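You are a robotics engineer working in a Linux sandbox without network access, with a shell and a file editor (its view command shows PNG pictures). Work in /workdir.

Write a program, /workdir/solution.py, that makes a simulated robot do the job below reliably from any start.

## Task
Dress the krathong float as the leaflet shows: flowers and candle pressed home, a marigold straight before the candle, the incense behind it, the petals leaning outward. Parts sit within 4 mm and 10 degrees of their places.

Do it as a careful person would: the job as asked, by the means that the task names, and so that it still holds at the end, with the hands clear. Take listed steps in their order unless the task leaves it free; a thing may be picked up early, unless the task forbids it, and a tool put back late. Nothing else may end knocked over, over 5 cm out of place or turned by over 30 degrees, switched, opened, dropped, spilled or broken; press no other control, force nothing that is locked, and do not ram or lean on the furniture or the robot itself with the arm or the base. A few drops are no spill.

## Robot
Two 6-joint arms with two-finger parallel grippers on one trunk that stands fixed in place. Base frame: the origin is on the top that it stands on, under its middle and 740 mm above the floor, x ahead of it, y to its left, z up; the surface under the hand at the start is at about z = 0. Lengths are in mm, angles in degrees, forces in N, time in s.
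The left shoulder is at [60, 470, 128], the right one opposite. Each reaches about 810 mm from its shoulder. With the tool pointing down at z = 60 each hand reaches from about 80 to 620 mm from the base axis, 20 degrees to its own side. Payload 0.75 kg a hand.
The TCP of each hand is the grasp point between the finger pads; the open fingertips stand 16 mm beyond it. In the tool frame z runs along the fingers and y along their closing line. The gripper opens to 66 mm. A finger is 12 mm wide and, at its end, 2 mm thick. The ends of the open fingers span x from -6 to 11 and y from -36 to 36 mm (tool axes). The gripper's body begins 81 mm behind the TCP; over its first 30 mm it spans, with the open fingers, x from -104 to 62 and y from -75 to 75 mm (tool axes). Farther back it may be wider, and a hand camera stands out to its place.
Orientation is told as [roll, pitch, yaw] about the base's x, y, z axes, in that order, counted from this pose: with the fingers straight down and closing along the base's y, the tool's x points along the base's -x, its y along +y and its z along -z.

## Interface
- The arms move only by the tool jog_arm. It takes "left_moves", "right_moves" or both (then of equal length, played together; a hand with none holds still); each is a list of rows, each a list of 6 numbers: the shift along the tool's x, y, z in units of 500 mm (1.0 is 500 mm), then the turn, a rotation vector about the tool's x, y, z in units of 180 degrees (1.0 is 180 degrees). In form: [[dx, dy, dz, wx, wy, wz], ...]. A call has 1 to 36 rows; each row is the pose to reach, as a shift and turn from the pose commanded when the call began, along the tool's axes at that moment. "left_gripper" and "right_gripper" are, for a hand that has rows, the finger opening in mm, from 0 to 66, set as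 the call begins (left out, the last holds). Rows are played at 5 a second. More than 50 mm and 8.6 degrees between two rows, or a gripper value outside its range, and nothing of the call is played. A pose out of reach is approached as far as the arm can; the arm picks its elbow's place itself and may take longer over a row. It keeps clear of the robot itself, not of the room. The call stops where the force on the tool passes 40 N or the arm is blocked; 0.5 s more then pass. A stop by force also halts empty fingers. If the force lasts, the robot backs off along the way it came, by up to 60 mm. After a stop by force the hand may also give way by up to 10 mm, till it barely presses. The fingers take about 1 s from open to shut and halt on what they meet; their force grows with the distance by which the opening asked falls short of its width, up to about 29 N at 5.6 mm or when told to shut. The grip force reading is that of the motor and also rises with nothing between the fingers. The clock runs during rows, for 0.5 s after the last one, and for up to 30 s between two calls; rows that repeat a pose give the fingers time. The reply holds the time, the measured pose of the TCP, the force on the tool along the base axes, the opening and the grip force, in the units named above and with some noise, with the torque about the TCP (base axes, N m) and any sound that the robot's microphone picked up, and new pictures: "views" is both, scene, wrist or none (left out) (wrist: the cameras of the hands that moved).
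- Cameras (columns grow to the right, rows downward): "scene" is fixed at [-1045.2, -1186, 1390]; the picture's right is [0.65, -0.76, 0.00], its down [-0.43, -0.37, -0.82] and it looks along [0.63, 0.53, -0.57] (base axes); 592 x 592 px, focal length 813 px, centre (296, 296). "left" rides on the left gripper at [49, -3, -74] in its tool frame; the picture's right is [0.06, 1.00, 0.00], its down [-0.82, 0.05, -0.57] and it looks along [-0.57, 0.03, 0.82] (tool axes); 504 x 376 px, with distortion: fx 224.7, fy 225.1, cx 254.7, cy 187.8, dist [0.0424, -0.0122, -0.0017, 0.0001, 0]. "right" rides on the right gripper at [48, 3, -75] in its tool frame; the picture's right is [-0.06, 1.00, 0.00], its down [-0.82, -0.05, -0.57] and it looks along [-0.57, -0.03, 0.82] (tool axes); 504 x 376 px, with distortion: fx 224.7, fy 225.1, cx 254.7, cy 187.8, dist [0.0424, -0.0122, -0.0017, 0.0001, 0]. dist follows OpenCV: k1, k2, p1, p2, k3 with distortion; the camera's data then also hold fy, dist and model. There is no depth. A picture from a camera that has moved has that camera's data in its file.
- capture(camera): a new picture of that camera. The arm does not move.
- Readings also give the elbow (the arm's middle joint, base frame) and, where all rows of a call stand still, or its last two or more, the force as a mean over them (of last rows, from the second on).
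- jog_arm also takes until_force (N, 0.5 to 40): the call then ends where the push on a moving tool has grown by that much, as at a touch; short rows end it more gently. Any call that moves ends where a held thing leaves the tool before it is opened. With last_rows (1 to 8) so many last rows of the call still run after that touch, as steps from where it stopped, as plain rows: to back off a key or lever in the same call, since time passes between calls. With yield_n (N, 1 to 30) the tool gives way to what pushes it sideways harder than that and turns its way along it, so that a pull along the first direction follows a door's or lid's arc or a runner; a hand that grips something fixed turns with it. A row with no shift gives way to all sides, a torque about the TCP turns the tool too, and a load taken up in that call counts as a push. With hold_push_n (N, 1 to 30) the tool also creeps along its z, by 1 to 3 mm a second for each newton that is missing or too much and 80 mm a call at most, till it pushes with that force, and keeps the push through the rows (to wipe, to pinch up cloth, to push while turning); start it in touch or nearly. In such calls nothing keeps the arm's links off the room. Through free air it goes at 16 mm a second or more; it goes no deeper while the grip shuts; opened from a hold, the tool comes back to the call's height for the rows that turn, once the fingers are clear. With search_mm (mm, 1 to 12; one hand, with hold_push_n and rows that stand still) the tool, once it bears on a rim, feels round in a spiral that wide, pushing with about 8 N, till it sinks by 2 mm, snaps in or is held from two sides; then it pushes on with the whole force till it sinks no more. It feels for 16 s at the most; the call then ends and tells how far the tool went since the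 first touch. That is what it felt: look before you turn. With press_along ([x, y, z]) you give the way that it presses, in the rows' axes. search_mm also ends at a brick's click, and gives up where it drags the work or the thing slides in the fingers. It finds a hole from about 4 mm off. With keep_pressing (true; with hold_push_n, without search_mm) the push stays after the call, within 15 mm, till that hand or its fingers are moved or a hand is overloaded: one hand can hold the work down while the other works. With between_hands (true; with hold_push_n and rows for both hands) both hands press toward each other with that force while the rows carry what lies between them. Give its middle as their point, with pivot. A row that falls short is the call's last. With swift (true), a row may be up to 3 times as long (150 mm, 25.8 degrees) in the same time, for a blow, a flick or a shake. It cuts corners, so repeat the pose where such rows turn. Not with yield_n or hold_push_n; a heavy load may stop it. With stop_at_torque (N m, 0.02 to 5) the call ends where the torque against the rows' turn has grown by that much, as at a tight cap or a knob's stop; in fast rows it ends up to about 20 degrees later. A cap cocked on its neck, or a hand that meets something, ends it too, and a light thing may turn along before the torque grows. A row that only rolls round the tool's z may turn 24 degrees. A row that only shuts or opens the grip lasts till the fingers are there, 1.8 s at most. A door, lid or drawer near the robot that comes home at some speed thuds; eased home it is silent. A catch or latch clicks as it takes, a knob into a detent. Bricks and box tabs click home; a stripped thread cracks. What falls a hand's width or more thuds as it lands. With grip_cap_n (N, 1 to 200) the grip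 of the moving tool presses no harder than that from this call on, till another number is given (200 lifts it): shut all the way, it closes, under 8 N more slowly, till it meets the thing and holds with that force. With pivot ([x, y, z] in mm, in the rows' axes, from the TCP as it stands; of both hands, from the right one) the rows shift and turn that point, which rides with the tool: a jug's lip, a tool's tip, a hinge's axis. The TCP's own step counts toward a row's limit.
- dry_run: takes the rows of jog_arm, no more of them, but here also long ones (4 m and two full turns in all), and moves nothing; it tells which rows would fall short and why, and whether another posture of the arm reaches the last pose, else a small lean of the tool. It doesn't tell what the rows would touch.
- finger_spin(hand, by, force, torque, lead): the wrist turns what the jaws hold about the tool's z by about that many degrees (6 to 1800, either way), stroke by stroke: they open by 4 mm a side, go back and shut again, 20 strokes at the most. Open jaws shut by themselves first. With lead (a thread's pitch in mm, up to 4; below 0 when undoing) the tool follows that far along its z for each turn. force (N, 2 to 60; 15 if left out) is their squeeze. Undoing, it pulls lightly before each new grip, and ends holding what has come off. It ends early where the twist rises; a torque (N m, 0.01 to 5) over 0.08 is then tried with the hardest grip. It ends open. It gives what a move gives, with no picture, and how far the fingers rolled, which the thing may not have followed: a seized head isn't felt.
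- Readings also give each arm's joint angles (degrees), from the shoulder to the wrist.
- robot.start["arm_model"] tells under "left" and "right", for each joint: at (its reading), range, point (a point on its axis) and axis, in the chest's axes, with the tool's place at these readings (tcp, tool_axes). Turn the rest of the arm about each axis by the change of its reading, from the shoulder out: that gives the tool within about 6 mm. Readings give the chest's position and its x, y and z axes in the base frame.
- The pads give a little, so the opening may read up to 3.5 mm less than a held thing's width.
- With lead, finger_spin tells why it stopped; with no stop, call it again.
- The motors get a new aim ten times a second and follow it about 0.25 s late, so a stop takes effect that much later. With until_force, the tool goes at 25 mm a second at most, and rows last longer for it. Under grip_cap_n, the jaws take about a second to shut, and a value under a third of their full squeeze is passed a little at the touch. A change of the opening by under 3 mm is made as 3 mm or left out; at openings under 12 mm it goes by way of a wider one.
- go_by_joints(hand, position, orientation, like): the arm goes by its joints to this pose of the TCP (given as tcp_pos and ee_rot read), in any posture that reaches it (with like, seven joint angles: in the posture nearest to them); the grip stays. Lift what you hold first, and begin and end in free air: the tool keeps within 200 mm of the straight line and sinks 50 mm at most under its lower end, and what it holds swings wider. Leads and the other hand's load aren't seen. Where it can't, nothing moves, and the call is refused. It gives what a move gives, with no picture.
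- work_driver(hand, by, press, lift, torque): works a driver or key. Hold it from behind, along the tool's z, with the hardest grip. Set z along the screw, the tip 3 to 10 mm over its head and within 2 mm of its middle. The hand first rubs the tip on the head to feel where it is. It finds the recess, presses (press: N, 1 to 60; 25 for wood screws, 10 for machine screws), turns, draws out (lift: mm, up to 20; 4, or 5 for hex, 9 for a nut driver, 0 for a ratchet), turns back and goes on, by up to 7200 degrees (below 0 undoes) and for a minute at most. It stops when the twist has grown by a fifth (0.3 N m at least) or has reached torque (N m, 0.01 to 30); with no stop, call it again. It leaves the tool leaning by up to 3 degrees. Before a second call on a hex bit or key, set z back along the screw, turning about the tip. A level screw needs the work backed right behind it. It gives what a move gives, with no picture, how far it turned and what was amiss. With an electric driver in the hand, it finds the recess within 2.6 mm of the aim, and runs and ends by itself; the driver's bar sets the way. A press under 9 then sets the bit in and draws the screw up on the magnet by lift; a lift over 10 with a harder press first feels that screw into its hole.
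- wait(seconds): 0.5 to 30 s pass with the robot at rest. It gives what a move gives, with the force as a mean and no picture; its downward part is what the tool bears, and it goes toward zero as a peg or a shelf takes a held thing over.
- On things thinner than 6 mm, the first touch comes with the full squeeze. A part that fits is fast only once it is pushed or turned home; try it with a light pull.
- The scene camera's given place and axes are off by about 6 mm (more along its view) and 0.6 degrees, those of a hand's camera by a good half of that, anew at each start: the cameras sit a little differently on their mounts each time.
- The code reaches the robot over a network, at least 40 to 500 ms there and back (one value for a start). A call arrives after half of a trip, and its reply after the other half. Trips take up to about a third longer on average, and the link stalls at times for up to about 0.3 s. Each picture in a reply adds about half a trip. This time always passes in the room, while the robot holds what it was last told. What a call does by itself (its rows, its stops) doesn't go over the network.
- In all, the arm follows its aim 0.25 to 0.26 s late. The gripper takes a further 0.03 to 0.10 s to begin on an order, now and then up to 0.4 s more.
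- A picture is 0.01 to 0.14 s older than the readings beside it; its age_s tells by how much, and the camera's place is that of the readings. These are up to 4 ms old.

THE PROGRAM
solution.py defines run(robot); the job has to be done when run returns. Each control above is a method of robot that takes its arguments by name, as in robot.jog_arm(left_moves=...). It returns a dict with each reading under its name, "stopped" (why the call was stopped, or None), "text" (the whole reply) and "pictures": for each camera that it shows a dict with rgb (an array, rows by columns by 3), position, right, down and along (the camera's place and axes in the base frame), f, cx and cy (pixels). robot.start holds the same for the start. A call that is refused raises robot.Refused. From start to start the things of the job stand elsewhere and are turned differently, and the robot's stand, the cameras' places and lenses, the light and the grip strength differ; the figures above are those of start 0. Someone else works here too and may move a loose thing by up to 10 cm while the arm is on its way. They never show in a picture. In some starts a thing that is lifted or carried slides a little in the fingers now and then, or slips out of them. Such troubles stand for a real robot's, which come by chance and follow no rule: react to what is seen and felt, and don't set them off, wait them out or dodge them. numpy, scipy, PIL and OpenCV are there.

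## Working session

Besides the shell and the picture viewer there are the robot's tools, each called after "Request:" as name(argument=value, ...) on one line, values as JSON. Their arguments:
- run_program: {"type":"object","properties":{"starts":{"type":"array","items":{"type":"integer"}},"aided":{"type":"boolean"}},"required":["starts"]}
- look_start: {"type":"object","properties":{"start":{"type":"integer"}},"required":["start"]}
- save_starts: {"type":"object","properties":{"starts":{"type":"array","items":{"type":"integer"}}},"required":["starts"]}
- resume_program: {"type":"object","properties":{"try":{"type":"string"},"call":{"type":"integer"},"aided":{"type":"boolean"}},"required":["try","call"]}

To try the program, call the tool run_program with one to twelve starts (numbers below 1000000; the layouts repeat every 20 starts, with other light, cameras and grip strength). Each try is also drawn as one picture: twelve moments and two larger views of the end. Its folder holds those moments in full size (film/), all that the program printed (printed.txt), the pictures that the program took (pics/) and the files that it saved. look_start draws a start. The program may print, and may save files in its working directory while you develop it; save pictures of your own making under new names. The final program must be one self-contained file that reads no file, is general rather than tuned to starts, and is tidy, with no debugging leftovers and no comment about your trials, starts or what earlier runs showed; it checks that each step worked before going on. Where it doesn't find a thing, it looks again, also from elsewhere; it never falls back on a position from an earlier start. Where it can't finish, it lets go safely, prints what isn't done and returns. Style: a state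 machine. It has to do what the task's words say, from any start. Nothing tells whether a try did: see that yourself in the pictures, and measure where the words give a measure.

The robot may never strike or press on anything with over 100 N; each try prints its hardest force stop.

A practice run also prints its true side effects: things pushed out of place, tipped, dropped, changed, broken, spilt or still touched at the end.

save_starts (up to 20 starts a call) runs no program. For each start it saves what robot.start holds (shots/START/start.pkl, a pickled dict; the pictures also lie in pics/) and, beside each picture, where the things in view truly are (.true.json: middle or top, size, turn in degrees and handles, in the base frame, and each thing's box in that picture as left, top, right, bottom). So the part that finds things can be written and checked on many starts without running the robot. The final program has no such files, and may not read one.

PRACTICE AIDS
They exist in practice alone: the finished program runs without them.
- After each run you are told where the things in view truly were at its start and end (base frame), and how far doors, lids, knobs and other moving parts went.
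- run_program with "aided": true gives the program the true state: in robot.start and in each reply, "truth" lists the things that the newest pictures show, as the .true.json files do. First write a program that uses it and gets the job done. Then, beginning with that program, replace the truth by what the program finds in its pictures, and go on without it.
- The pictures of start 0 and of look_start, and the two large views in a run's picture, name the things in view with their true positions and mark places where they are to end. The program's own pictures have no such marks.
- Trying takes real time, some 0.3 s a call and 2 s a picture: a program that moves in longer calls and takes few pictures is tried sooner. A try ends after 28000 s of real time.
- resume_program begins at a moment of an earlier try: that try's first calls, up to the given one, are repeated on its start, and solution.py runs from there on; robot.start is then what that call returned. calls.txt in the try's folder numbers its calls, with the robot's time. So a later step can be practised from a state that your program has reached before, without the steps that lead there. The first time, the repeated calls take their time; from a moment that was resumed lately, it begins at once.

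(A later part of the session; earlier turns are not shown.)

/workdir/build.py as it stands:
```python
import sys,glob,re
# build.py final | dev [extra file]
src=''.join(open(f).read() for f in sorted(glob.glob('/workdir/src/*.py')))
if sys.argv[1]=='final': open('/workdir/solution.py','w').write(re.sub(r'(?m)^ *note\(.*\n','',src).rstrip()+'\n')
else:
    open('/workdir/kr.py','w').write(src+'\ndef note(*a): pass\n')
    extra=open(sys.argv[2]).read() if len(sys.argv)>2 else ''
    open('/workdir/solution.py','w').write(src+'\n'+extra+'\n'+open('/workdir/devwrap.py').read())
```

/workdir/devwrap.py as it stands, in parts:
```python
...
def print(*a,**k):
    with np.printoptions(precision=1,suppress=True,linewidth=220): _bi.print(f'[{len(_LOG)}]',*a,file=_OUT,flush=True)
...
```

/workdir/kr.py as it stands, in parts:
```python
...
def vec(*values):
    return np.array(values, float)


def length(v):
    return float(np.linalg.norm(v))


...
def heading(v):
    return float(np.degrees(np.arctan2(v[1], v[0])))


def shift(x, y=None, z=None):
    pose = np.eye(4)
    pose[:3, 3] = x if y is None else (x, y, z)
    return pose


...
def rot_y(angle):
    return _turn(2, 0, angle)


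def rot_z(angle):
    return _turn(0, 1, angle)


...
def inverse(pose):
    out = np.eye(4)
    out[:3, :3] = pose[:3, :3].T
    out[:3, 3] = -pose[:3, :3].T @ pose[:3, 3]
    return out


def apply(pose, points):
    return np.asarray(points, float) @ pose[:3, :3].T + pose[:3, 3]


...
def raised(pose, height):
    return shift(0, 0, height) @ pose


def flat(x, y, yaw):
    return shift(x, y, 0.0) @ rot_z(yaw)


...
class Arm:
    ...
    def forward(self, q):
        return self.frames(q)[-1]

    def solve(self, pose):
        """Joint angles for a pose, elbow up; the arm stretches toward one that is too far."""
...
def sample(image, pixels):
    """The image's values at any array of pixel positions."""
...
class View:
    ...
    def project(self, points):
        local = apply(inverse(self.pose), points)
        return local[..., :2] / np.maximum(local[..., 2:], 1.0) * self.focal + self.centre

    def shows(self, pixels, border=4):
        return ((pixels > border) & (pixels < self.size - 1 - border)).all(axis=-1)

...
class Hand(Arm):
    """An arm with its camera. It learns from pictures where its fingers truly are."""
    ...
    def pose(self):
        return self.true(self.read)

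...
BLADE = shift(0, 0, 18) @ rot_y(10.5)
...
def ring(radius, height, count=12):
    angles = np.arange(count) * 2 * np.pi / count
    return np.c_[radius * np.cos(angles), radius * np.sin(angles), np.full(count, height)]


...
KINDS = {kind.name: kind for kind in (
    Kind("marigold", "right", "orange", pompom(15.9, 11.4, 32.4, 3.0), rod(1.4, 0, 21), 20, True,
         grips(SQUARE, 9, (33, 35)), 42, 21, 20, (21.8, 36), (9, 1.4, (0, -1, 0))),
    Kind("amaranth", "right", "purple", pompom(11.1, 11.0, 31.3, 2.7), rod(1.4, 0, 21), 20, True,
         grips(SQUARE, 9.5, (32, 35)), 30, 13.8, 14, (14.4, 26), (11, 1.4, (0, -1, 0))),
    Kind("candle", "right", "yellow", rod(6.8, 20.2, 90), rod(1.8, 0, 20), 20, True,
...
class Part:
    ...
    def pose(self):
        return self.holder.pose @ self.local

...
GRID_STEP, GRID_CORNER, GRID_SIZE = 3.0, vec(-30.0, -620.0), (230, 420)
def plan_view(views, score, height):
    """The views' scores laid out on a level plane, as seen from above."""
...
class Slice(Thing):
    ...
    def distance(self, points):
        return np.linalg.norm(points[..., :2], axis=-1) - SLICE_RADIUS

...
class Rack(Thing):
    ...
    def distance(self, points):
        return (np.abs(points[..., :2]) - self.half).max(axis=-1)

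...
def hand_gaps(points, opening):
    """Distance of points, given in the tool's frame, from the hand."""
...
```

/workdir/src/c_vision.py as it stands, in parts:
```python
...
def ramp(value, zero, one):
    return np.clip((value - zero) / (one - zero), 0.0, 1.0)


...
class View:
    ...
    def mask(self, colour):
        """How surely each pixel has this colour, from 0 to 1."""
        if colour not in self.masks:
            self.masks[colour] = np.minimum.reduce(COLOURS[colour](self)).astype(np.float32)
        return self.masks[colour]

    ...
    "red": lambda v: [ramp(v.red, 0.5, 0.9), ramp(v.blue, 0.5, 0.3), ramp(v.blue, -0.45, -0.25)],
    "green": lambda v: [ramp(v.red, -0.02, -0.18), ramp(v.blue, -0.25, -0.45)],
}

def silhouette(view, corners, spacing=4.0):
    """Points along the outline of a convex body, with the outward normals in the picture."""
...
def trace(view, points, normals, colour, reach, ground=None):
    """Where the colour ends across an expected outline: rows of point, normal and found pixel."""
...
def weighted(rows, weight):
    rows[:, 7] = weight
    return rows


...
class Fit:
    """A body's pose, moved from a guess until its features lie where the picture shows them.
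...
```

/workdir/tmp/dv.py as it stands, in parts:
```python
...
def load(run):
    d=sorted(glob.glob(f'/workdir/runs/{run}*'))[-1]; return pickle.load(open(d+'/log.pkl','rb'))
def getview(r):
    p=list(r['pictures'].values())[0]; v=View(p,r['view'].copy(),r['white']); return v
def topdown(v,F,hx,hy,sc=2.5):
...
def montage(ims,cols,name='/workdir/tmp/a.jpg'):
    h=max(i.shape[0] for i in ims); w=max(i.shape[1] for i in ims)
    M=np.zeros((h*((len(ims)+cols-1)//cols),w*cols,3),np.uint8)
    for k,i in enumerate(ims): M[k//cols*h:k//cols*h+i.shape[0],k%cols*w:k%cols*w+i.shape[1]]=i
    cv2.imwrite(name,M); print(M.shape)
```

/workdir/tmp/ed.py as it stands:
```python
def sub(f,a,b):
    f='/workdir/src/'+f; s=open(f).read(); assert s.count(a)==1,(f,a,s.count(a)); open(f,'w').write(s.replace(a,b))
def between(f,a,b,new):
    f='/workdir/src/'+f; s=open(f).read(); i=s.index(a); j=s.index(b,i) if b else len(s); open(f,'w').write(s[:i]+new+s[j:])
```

Request:
run_program(starts=[0,19], aided=true)

```text
start 0: the program ran to its end; ended at 114 s after 131 calls; force stops 0; side effects: none; picture: runs/030_start0/film.png
truly, at the start (base frame, mm): banana trunk slice middle [354.0, 21.0, 18.0], turned -28.0 degrees; folded leaf petal middle [256.0, 346.0, 28.0], turned 93.0 degrees; folded leaf petal middle [244.0, 240.0, 50.0], turned -90.0 degrees; folded leaf petal middle [302.0, 330.0, 50.0], turned -90.0 degrees; folded leaf petal middle [302.0, 240.0, 50.0], turned -90.0 degrees; folded leaf petal middle [360.0, 330.0, 50.0], turned -90.0 degrees; folded leaf petal middle [360.0, 240.0, 50.0], turned -90.0 degrees; folded leaf petal middle [418.0, 330.0, 50.0], turned -90.0 degrees; folded leaf petal middle [418.0, 240.0, 50.0], turned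 -90.0 degrees; incense stick middle [360.0, -359.0, 74.0], turned -61.0 degrees; incense stick middle [403.0, -335.0, 74.0], turned -61.0 degrees; marigold flower middle [241.0, -152.0, 28.0], turned -98.0 degrees; globe amaranth flower middle [233.0, -207.0, 27.0], turned -98.0 degrees; marigold flower middle [296.0, -161.0, 28.0], turned -98.0 degrees; globe amaranth flower middle [288.0, -215.0, 27.0], turned -98.0 degrees; marigold flower middle [350.0, -169.0, 28.0], turned -98.0 degrees
truly, at the end (base frame, mm): banana trunk slice middle [354.0, 21.0, 18.0], turned -28.0 degrees; folded leaf petal middle [256.0, 346.0, 28.0], turned 93.0 degrees; folded leaf petal middle [244.0, 240.0, 50.0], turned -90.0 degrees; folded leaf petal middle [302.0, 330.0, 50.0], turned -90.0 degrees; folded leaf petal middle [302.0, 240.0, 50.0], turned -90.0 degrees; folded leaf petal middle [360.0, 330.0, 50.0], turned -90.0 degrees; folded leaf petal middle [360.0, 240.0, 50.0], turned -90.0 degrees; folded leaf petal middle [418.0, 330.0, 50.0], turned -90.0 degrees; folded leaf petal middle [418.0, 240.0, 50.0], turned -90.0 degrees; incense stick middle [360.0, -359.0, 74.0], turned -61.0 degrees; incense stick middle [403.0, -335.0, 74.0], turned -61.0 degrees; incense stick middle [447.0, -311.0, 74.0], turned -61.0 degrees; marigold flower middle [241.0, -152.0, 28.0], turned -98.0 degrees; globe amaranth flower middle [233.0, -207.0, 27.0], turned -98.0 degrees; marigold flower middle [296.0, -161.0, 28.0], turned -98.0 degrees; globe amaranth flower middle [288.0, -215.0, 27.0], turned -98.0 degrees
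[131] Not done: 3 x incense not set in the slice.
[131] Not done: 8 x petal not set in the slice.

start 19: the program ran to its end; ended at 111 s after 71 calls; force stops 0; side effects: none; picture: runs/030_start19/film.png
truly, at the start (base frame, mm): banana trunk slice middle [360.0, 90.0, 18.0], turned -121.0 degrees; folded leaf petal middle [244.0, 347.0, 50.0], turned -69.0 degrees; folded leaf petal middle [276.0, 263.0, 50.0], turned -69.0 degrees; folded leaf petal middle [298.0, 368.0, 50.0], turned -69.0 degrees; folded leaf petal middle [330.0, 284.0, 50.0], turned -69.0 degrees; folded leaf petal middle [352.0, 389.0, 50.0], turned -69.0 degrees; folded leaf petal middle [384.0, 305.0, 50.0], turned -69.0 degrees; folded leaf petal middle [411.0, 397.0, 28.0], turned -68.0 degrees; folded leaf petal middle [438.0, 326.0, 50.0], turned -69.0 degrees; incense stick middle [350.0, -291.0, 74.0], turned -71.0 degrees; incense stick middle [397.0, -275.0, 74.0], turned -71.0 degrees; marigold flower middle [223.0, -119.0, 28.0], turned -87.0 degrees; globe amaranth flower middle [226.0, -174.0, 27.0], turned -87.0 degrees; marigold flower middle [277.0, -116.0, 28.0], turned -87.0 degrees; globe amaranth flower middle [280.0, -171.0, 27.0], turned -87.0 degrees; marigold flower middle [332.0, -113.0, 28.0], turned -87.0 degrees
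truly, at the end (base frame, mm): banana trunk slice middle [360.0, 90.0, 18.0], turned -121.0 degrees; folded leaf petal middle [244.0, 347.0, 50.0], turned -69.0 degrees; folded leaf petal middle [276.0, 263.0, 50.0], turned -69.0 degrees; folded leaf petal middle [298.0, 368.0, 50.0], turned -69.0 degrees; folded leaf petal middle [330.0, 284.0, 50.0], turned -69.0 degrees; folded leaf petal middle [352.0, 389.0, 50.0], turned -69.0 degrees; folded leaf petal middle [384.0, 305.0, 50.0], turned -69.0 degrees; folded leaf petal middle [411.0, 397.0, 28.0], turned -68.0 degrees; folded leaf petal middle [438.0, 326.0, 50.0], turned -69.0 degrees; incense stick middle [350.0, -291.0, 74.0], turned -71.0 degrees; incense stick middle [397.0, -275.0, 74.0], turned -71.0 degrees; incense stick middle [445.0, -259.0, 74.0], turned -71.0 degrees; marigold flower middle [223.0, -119.0, 28.0], turned -87.0 degrees; globe amaranth flower middle [226.0, -174.0, 27.0], turned -87.0 degrees; marigold flower middle [277.0, -116.0, 28.0], turned -87.0 degrees; globe amaranth flower middle [280.0, -171.0, 27.0], turned -87.0 degrees
[71] Not done: 3 x incense not set in the slice.
[71] Not done: 8 x petal not set in the slice.
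```

```bash
cd /workdir/tmp && tail -22 ../runs/030_start19/notes.txt | cut -c1-330 | grep -v "agree\|Not done"; python - <<'EOF'
from dv import *
import re
L=load('030_start0')
M=[r for r in L if 'map' in r]
print(M[0]['text'][:500]); print([k for k in M[0] if k not in('kw','map')])
ims=[]
for run in ('030_start0','030_start19'):
    L=load(run); V=[(i+1,r) for i,r in enumerate(L) if 'view' in r][-7:]
    for i,r in V[:3]+V[3:6]:
        im=cv2.resize(np.array(r['pictures']['left']['rgb'])[::-1,::-1,::-1],None,fx=.8,fy=.8,interpolation=cv2.INTER_AREA); cv2.putText(im,f'{i}',(4,16),0,.5,(0,255,0),1); ims.append(im)
montage(ims,3)
EOF
```

```text
[55] petal rack [347.6 351.9] 22.9 trim [ 1.5 -0.1 -0. ] n 101 doubt [1.5, 1.65, 0.77, 0.44, 0.38, 0.26]
[58] petal rack [347.  350.2] 23.0 trim [ 1.8  0.2 -0.1] n 140 doubt [0.82, 0.79, 0.89, 0.36, 0.25, 0.27]
[58] rack True
[60] petal rack [347.3 350.6] 23.0 trim [ 1.7 -0.   0.2] n 126 doubt [0.8, 0.87, 0.69, 0.37, 0.41, 0.27]
[60] rack True
[62] petal rack [346.6 352. ] 22.9 trim [ 1.1  0.1 -0.1] n 124 doubt [0.9, 1.09, 0.37, 0.43, 0.39, 0.24]
[62] rack True
[64] petal rack [346.4 351.2] 22.9 trim [ 1.5  0.2 -0.1] n 160 doubt [0.38, 0.59, 0.62, 0.3, 0.3, 0.2]
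[64] rack True
[66] 0 0 every row is in reach
[67] 0 1 every row is in reach
[70] 180 0 every row is in reach
[71] 180 1 every row is in reach
left hand would fall short: row 24, 25, 26, 27, 28, 29, 30, 31, 32, 33, 34 (row 24: the arm would meet the robot's body; short by 7.0 mm and 0.0 degrees; no clear posture reaches the last pose from here)
['stopped', 'text', 'left hand would fall short', 'truth', 'pictures', 'call', 'tag', 'cpu']
(1204, 1209, 3)
```

View /workdir/tmp/a.jpg

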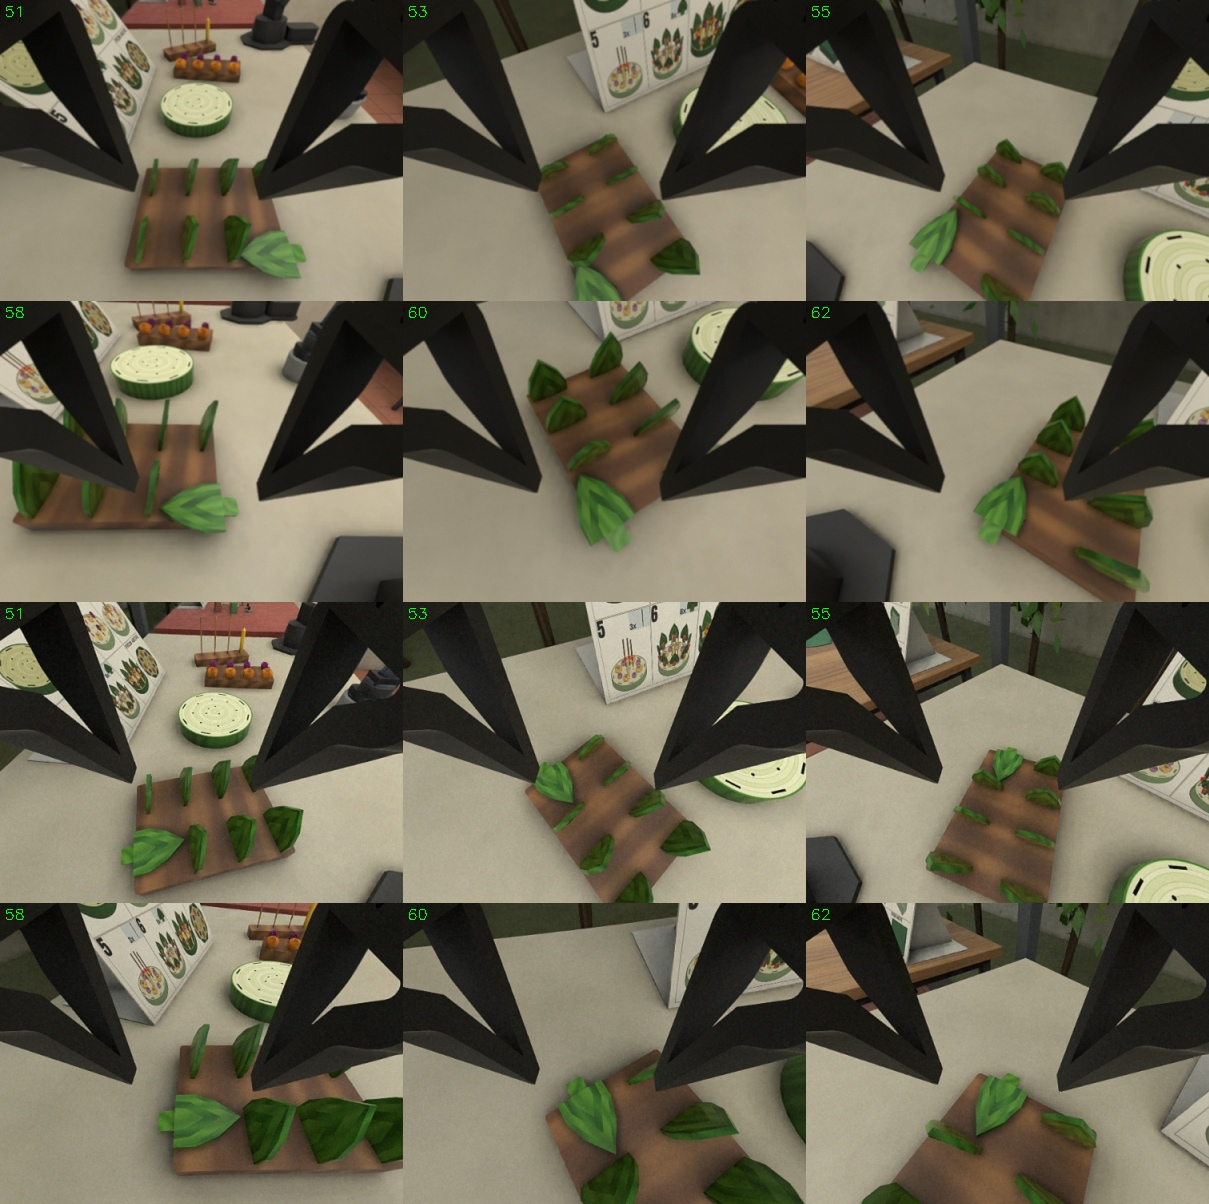

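```bash
cd /workdir/tmp && python - <<'EOF'
from dv import *
import re
L=load('030_start0')
class R: start=pickle.load(open('/workdir/shots/0/start.pkl','rb'))
h=Hand(R,'left')
cyl=np.vstack([ring(0.01,z,1) for z in range(0,150,10)])+h.shoulder*vec(1,1,0)
line={}
for r in [r for r in L if 'map' in r]:
    z,lean,yaw,P=r['map']; m=re.search(r'row (\d+): ([^;]*)',r['text'])
    if not m: s='ok'
    else:
        p=P[int(m[1])-1]; q=h.solve(p)
        s=f"{230-5*(int(m[1])-1)} {m[2][-4:]} e{q[2]:.0f} s{q[1]:.0f} g{hand_gaps(apply(inverse(p),cyl),28).min():.0f}"
    line.setdefault((z,lean),[]).append(s)
for k,v in line.items(): print(k,' | '.join(v))
EOF
```

```text
(45, -24) 115 body e149 s-15 g83 | 145 body e143 s-10 g101 | 145 body e143 s-10 g104 | 145 body e143 s-10 g101 | 120 body e148 s-14 g61
(45, 0) 120 body e159 s-38 g54 | 165 body e152 s-26 g83 | 165 body e152 s-26 g87 | 170 body e152 s-24 g88 | 135 body e157 s-33 g9
(45, 24) 145 body e169 s-55 g34 | 200 body e162 s-34 g80 | 205 body e161 s-33 g88 | 200 body e162 s-34 g80 | 200 body e162 s-34 g20
(70, -24) 120 body e145 s-19 g91 | 145 body e141 s-14 g105 | 150 body e140 s-13 g113 | 145 body e141 s-14 g105 | 125 body e144 s-18 g84
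(70, 0) 115 body e156 s-43 g49 | 155 body e151 s-32 g73 | 155 body e151 s-32 g77 | 155 body e151 s-32 g73 | 125 body e155 s-40 g25
(70, 24) 130 body e166 s-65 g24 | 180 body e161 s-46 g60 | 175 body e162 s-47 g58 | 180 body e161 s-46 g60 | 180 body e161 s-46 g10
(130, -24) ok | ok | ok | ok | ok
(130, 0) ok | 80 body e149 s-57 g51 | 85 body e149 s-56 g61 | 80 body e149 s-57 g53 | ok
(130, 24) ok | 90 body e156 s-79 g30 | 90 body e156 s-79 g29 | 90 body e156 s-79 g30 | 120 body e155 s-70 g37
(200, -24) ok | ok | ok | ok | ok
(200, 0) ok | ok | ok | ok | ok
(200, 24) 80 ture e142 s-75 g91 | 80 ture e142 s-75 g80 | 80 ture e142 s-75 g82 | 80 ture e142 s-75 g82 | 80 ture e142 s-75 g90
```

```bash
cd /workdir/tmp && python - <<'EOF'
from dv import *
import re
L=load('030_start0')
class R: start=pickle.load(open('/workdir/shots/0/start.pkl','rb'))
h=Hand(R,'left'); B=[]
for r in [r for r in L if 'map' in r]:
    z,lean,yaw,P=r['map']; m=re.search(r'row (\d+): ([^;]*)',r['text'])
    if m and 'body' in m[2]: B.append((P[int(m[1])-1],66))
L=load('029_start18')
for i in (509,517,524): B.append((h.forward(np.array(L[i]['left_joint angles'])[[0,1,3,4,5,6]]*h.signs),28))
out=[]
for Rr in range(60,150,10):
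  for H in range(20,130,10):
   for w in (0,1):
    cyl=np.vstack([ring(r,z,48) for r in (Rr,Rr*.6) for z in np.linspace(0,H,6)])+h.shoulder*vec(1,1,0)
    g=np.array([hand_gaps(apply(inverse(p),cyl),o if w else 66).min() for p,o in B]); out.append((g.std().round(1),Rr,H,w,g.round().astype(int)))
for o in sorted(out,key=lambda o:o[0])[:4]: print(o)
# finger tip / tcp based
print([ (int(length((p[:3,3]-h.shoulder)[:2])),int(p[2,3])) for p,o in B[-3:]], B[-1][0].round(2))
EOF
```

```text
(np.float64(5.9), 120, 120, 1, array([ -2,  -5,  -8,  -5,  -7, -11,  -9, -11,  -5,  -5, -13, -11,  -9, -16, -27,   1,  -5,  -5,  -5,  -5, -10,  -7,  -3,  -7,  -8, -11,  -9,  -8,  -9,  -6,   5,  -2,   5,   3,   8,  -1,   1,  -7,  -7,  -7]))
(np.float64(6.1), 120, 120, 0, array([ -2,  -5,  -8,  -5,  -7, -11,  -9, -11,  -5,  -5, -13, -11,  -9, -16, -27,   1,  -5,  -5,  -5,  -5, -10,  -7,  -3,  -7,  -8, -11,  -9,  -8,  -9,  -6,   5,  -2,   5,   3,   8,  -1,   1, -10, -13, -10]))
(np.float64(6.2), 110, 120, 0, array([  3,   0,  -1,   0,  -2,  -9,  -5,  -5,  -4,  -5, -14,  -9, -11, -16, -24,   5,   0,   2,   0,   1,  -9,  -9, -11,  -9,  -9,  -9,  -5,  -7,  -5,  -5,   1,   8,   1,  -2,   5,  -2,   1,  -6,  -9,  -6]))
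(np.float64(6.2), 110, 120, 1, array([  3,   0,  -1,   0,  -2,  -9,  -5,  -5,  -4,  -5, -14,  -9, -11, -16, -24,   5,   0,   2,   0,   1,  -9,  -9, -11,  -9,  -9,  -9,  -5,  -7,  -5,  -5,   1,   8,   1,  -2,   5,  -2,   1,  -5,  -3,  -6]))
[(144, 85), (147, 75), (143, 85)] [[ -0.2   1.    0.2 176.8]
 [  1.    0.1   0.2 385.8]
 [  0.2   0.3  -0.9  85.1]
 [  0.    0.    0.    1. ]]
```

View /workdir/tmp/a.jpg

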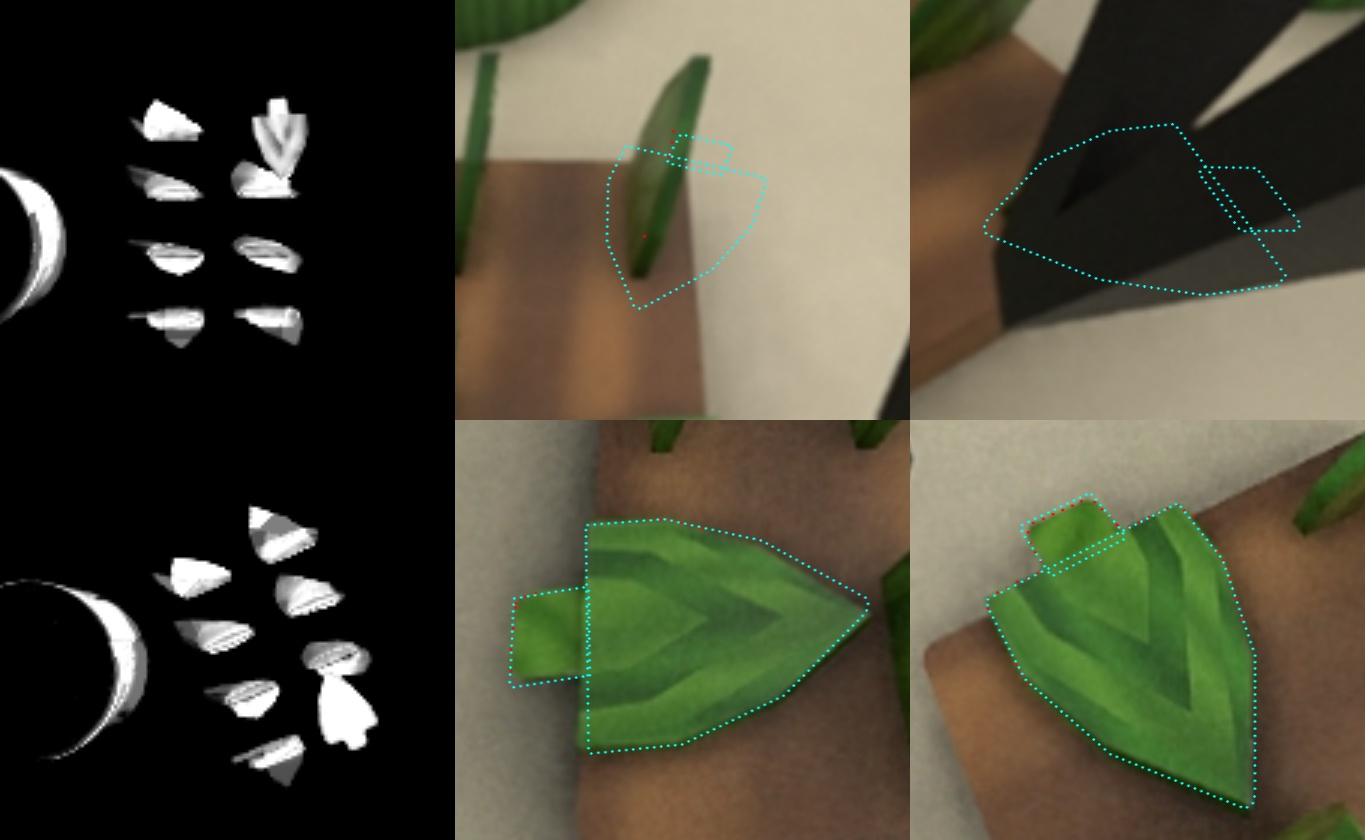

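```bash
cd /workdir/tmp && python - <<'EOF'
from dv import *
for run,F in (('030_start0',flat(231,346,3)),('030_start19',flat(432,422,-156))):
    L=load(run); V=[r for r in L if 'view' in r][-7:]
    for r in V:
        v=getview(r); P=apply(F,[[x,y,31] for x in range(4,44,3) for y in range(-14,15,3)]); px=v.project(P); px=px[v.shows(px)]
        if len(px): print(run,[np.percentile(sample(a,px),(5,50,95)).round(2).tolist() for a in (v.red,v.blue,v.bright)])
    v=getview(V[0]); P=apply(V[0]['things'][0],np.vstack([ring(r,36,40) for r in (30,40,65,70)])); px=v.project(P); print('slice',[np.percentile(sample(a,px),(5,50,95)).round(2).tolist() for a in (v.red,v.blue,v.bright)])
EOF
```

```text
030_start0 [[-0.37, -0.34, -0.3], [-0.43, -0.34, -0.22], [0.69, 0.81, 0.96]]
030_start0 [[-0.44, -0.41, -0.38], [-0.54, -0.47, -0.32], [0.56, 0.69, 0.78]]
030_start0 [[-0.47, -0.43, -0.4], [-0.61, -0.55, -0.43], [0.59, 0.73, 0.89]]
030_start0 [[-0.46, -0.4, -0.36], [-0.59, -0.47, -0.35], [0.63, 0.79, 0.98]]
030_start0 [[-0.57, -0.51, -0.44], [-0.79, -0.71, -0.57], [0.49, 0.64, 0.8]]
030_start0 [[-0.57, -0.52, -0.45], [-0.77, -0.71, -0.57], [0.52, 0.67, 0.83]]
030_start0 [[-0.59, -0.52, -0.44], [-0.79, -0.72, -0.57], [0.5, 0.64, 0.8]]
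slice [[-0.05, -0.05, -0.04], [-0.11, -0.09, -0.07], [1.24, 1.29, 1.32]]
030_start19 [[-0.56, -0.51, -0.45], [-0.74, -0.68, -0.56], [0.56, 0.7, 0.79]]
030_start19 [[-0.58, -0.52, -0.46], [-0.75, -0.68, -0.57], [0.58, 0.69, 0.79]]
030_start19 [[-0.6, -0.54, -0.48], [-0.76, -0.7, -0.62], [0.55, 0.7, 0.79]]
030_start19 [[-0.55, -0.48, -0.43], [-0.75, -0.63, -0.49], [0.53, 0.66, 0.76]]
030_start19 [[-0.59, -0.53, -0.45], [-0.79, -0.71, -0.57], [0.5, 0.63, 0.73]]
030_start19 [[-0.57, -0.5, -0.45], [-0.73, -0.66, -0.52], [0.53, 0.67, 0.77]]
030_start19 [[-0.62, -0.54, -0.47], [-0.81, -0.74, -0.61], [0.57, 0.7, 0.82]]
slice [[-0.06, -0.05, -0.04], [-0.12, -0.1, -0.07], [1.26, 1.28, 1.32]]
```

```bash
cd /workdir/tmp && cat > p2.py <<'EOF'
from ed import *
sub('c_vision.py','''ramp(v.blue, -0.25, -0.45)],
}''','''ramp(v.blue + v.red, -0.35, -0.55)],
    "other": lambda v: [1 - v.mask("green")],
}''')
EOF
python p2.py; cd ..; python build.py dev; cd tmp; cat > ly2.py <<'EOF'
from dv import *
from ly import Lying
def outline(view,pose,reach):
    k=KINDS['petal']
    return weighted(np.vstack([trace(view,*silhouette(view,apply(pose,b),3.0),'green',reach,'other') for b in (k.body,k.stem)]),0.3)
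Lying.distance=lambda s,p: np.maximum(np.abs(p[...,1])-np.interp(p[...,0]+25,(-18,-.1,0,20,44,67),(10,10,26,26,18,1)),np.abs(p[...,0])-42.5)
def cands(self,views,count=4):
        chart = plan_view(views, self.score, self.top)
        cells = (np.stack(np.mgrid[-55:56, -55:56], -1) * GRID_STEP).reshape(-1, 2)
        scores = []
        for yaw in self.yaws:
            gap = self.distance(apply(rot_z(-yaw), np.c_[cells, np.zeros(len(cells))])).reshape(111, 111)
            stamp = (gap < -2) - 0.7 * ((gap > 8) & (gap < 26))
            if self.new: stamp = (gap < 0) - 0.5 * ((gap > 3) & (gap < 9))
            scores.append(cv2.filter2D(chart, -1, stamp / (gap < (0 if self.new else -2)).sum(), borderType=cv2.BORDER_CONSTANT))
        best, yaws = np.max(scores, axis=0), np.argmax(scores, axis=0)
        for _ in range(count):
            cell = np.unravel_index(best.argmax(), best.shape)
            yield flat(*(GRID_CORNER + GRID_STEP * vec(*cell)), self.yaws[yaws[cell]]),best[cell]
            cv2.circle(best, (int(cell[1]), int(cell[0])), 12, -9.0, -1)
for run in ('030_start0','030_start19'):
    L=load(run); V=[r for r in L if 'view' in r][-7:]; views=[getview(r) for r in V]
    for new in (0,1):
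        T=Lying(29.); T.new=new; cs=list(cands(T,views[:3])); print([(c[:2,3].tolist(),round(heading(c[:,0])),round(float(s),2)) for c,s in cs])
    for j,v in enumerate(views[3:]):
        out=[]
        for side in (1,-1):
            fr=raised(cs[0][0],28.5); g=fr@shift(-25,0,0)@rot_y(90)@rot_z(0 if side>0 else 180)@inverse(BLADE)
            f=Fit(v,g,lambda p,r:outline(v,p,r),vec(8,8,3,3,3,8),(16,8,4,2),fr)
            out.append(f'{f.count}/{len(f.misses)} m{np.exp(-f.misses**2/.5).sum():.1f} {f.change[2:5]} {apply(f.pose@BLADE,vec(0,0,10))}')
        print(j,*out)
EOF
python ly2.py
```

```text
[([261.0, 349.0], 0, 0.8), ([240.0, 235.0], 70, 0.62), ([339.0, 109.0], -170, 0.53), ([294.0, 334.0], -50, 0.51)]
[([258.0, 349.0], 10, 0.9), ([291.0, 334.0], -50, 0.7), ([336.0, 109.0], -160, 0.62), ([240.0, 232.0], -110, 0.56)]
0 84/87 m69.0 [ 0.3 -1.1 -1.5] [244.  347.2  28.4] 73/82 m60.0 [ 0.5 -1.  -0.9] [244.  347.5  28.7]
1 94/94 m75.4 [ 0.8 -0.5 -0.1] [243.9 349.3  29.3] 90/94 m72.2 [ 0.6 -0.4  0.6] [243.9 349.4  29.3]
2 81/83 m66.1 [0.8 1.  1.2] [244.2 350.4  29.7] 76/84 m58.0 [0.7 1.2 0.6] [244.1 350.2  29.4]
3 93/93 m78.0 [ 1.1 -1.   0.3] [245.4 349.   29.6] 88/95 m63.2 [ 0.8 -1.6 -0.1] [245.3 349.2  29.2]
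[([411.0, 412.0], -150, 0.77), ([273.0, 262.0], 90, 0.67), ([234.0, 346.0], 80, 0.61), ([297.0, 373.0], -90, 0.54)]
[([408.0, 412.0], -160, 0.93), ([372.0, 409.0], 160, 0.62), ([342.0, 187.0], -170, 0.6), ([276.0, 265.0], 100, 0.6)]
0 85/91 m63.4 [-1.5  1.  -0.5] [422.9 415.1  26.8] 76/88 m49.7 [-1.5  1.2 -0. ] [422.9 415.4  27. ]
1 91/93 m69.5 [ 0.8  0.  -1. ] [423.6 417.2  29.1] 83/85 m70.7 [0.8 0.  0.2] [423.6 417.2  29.4]
2 75/79 m52.0 [ 0.3 -0.  -0.5] [422.2 418.8  28.6] 65/72 m52.4 [ 0.3 -0.2  0.5] [422.2 418.6  28.9]
3 87/90 m64.9 [ 1.   0.7 -0.6] [422.  417.2  29.3] 83/86 m66.5 [0.8 0.7 0.4] [422.  417.3  29.4]
```

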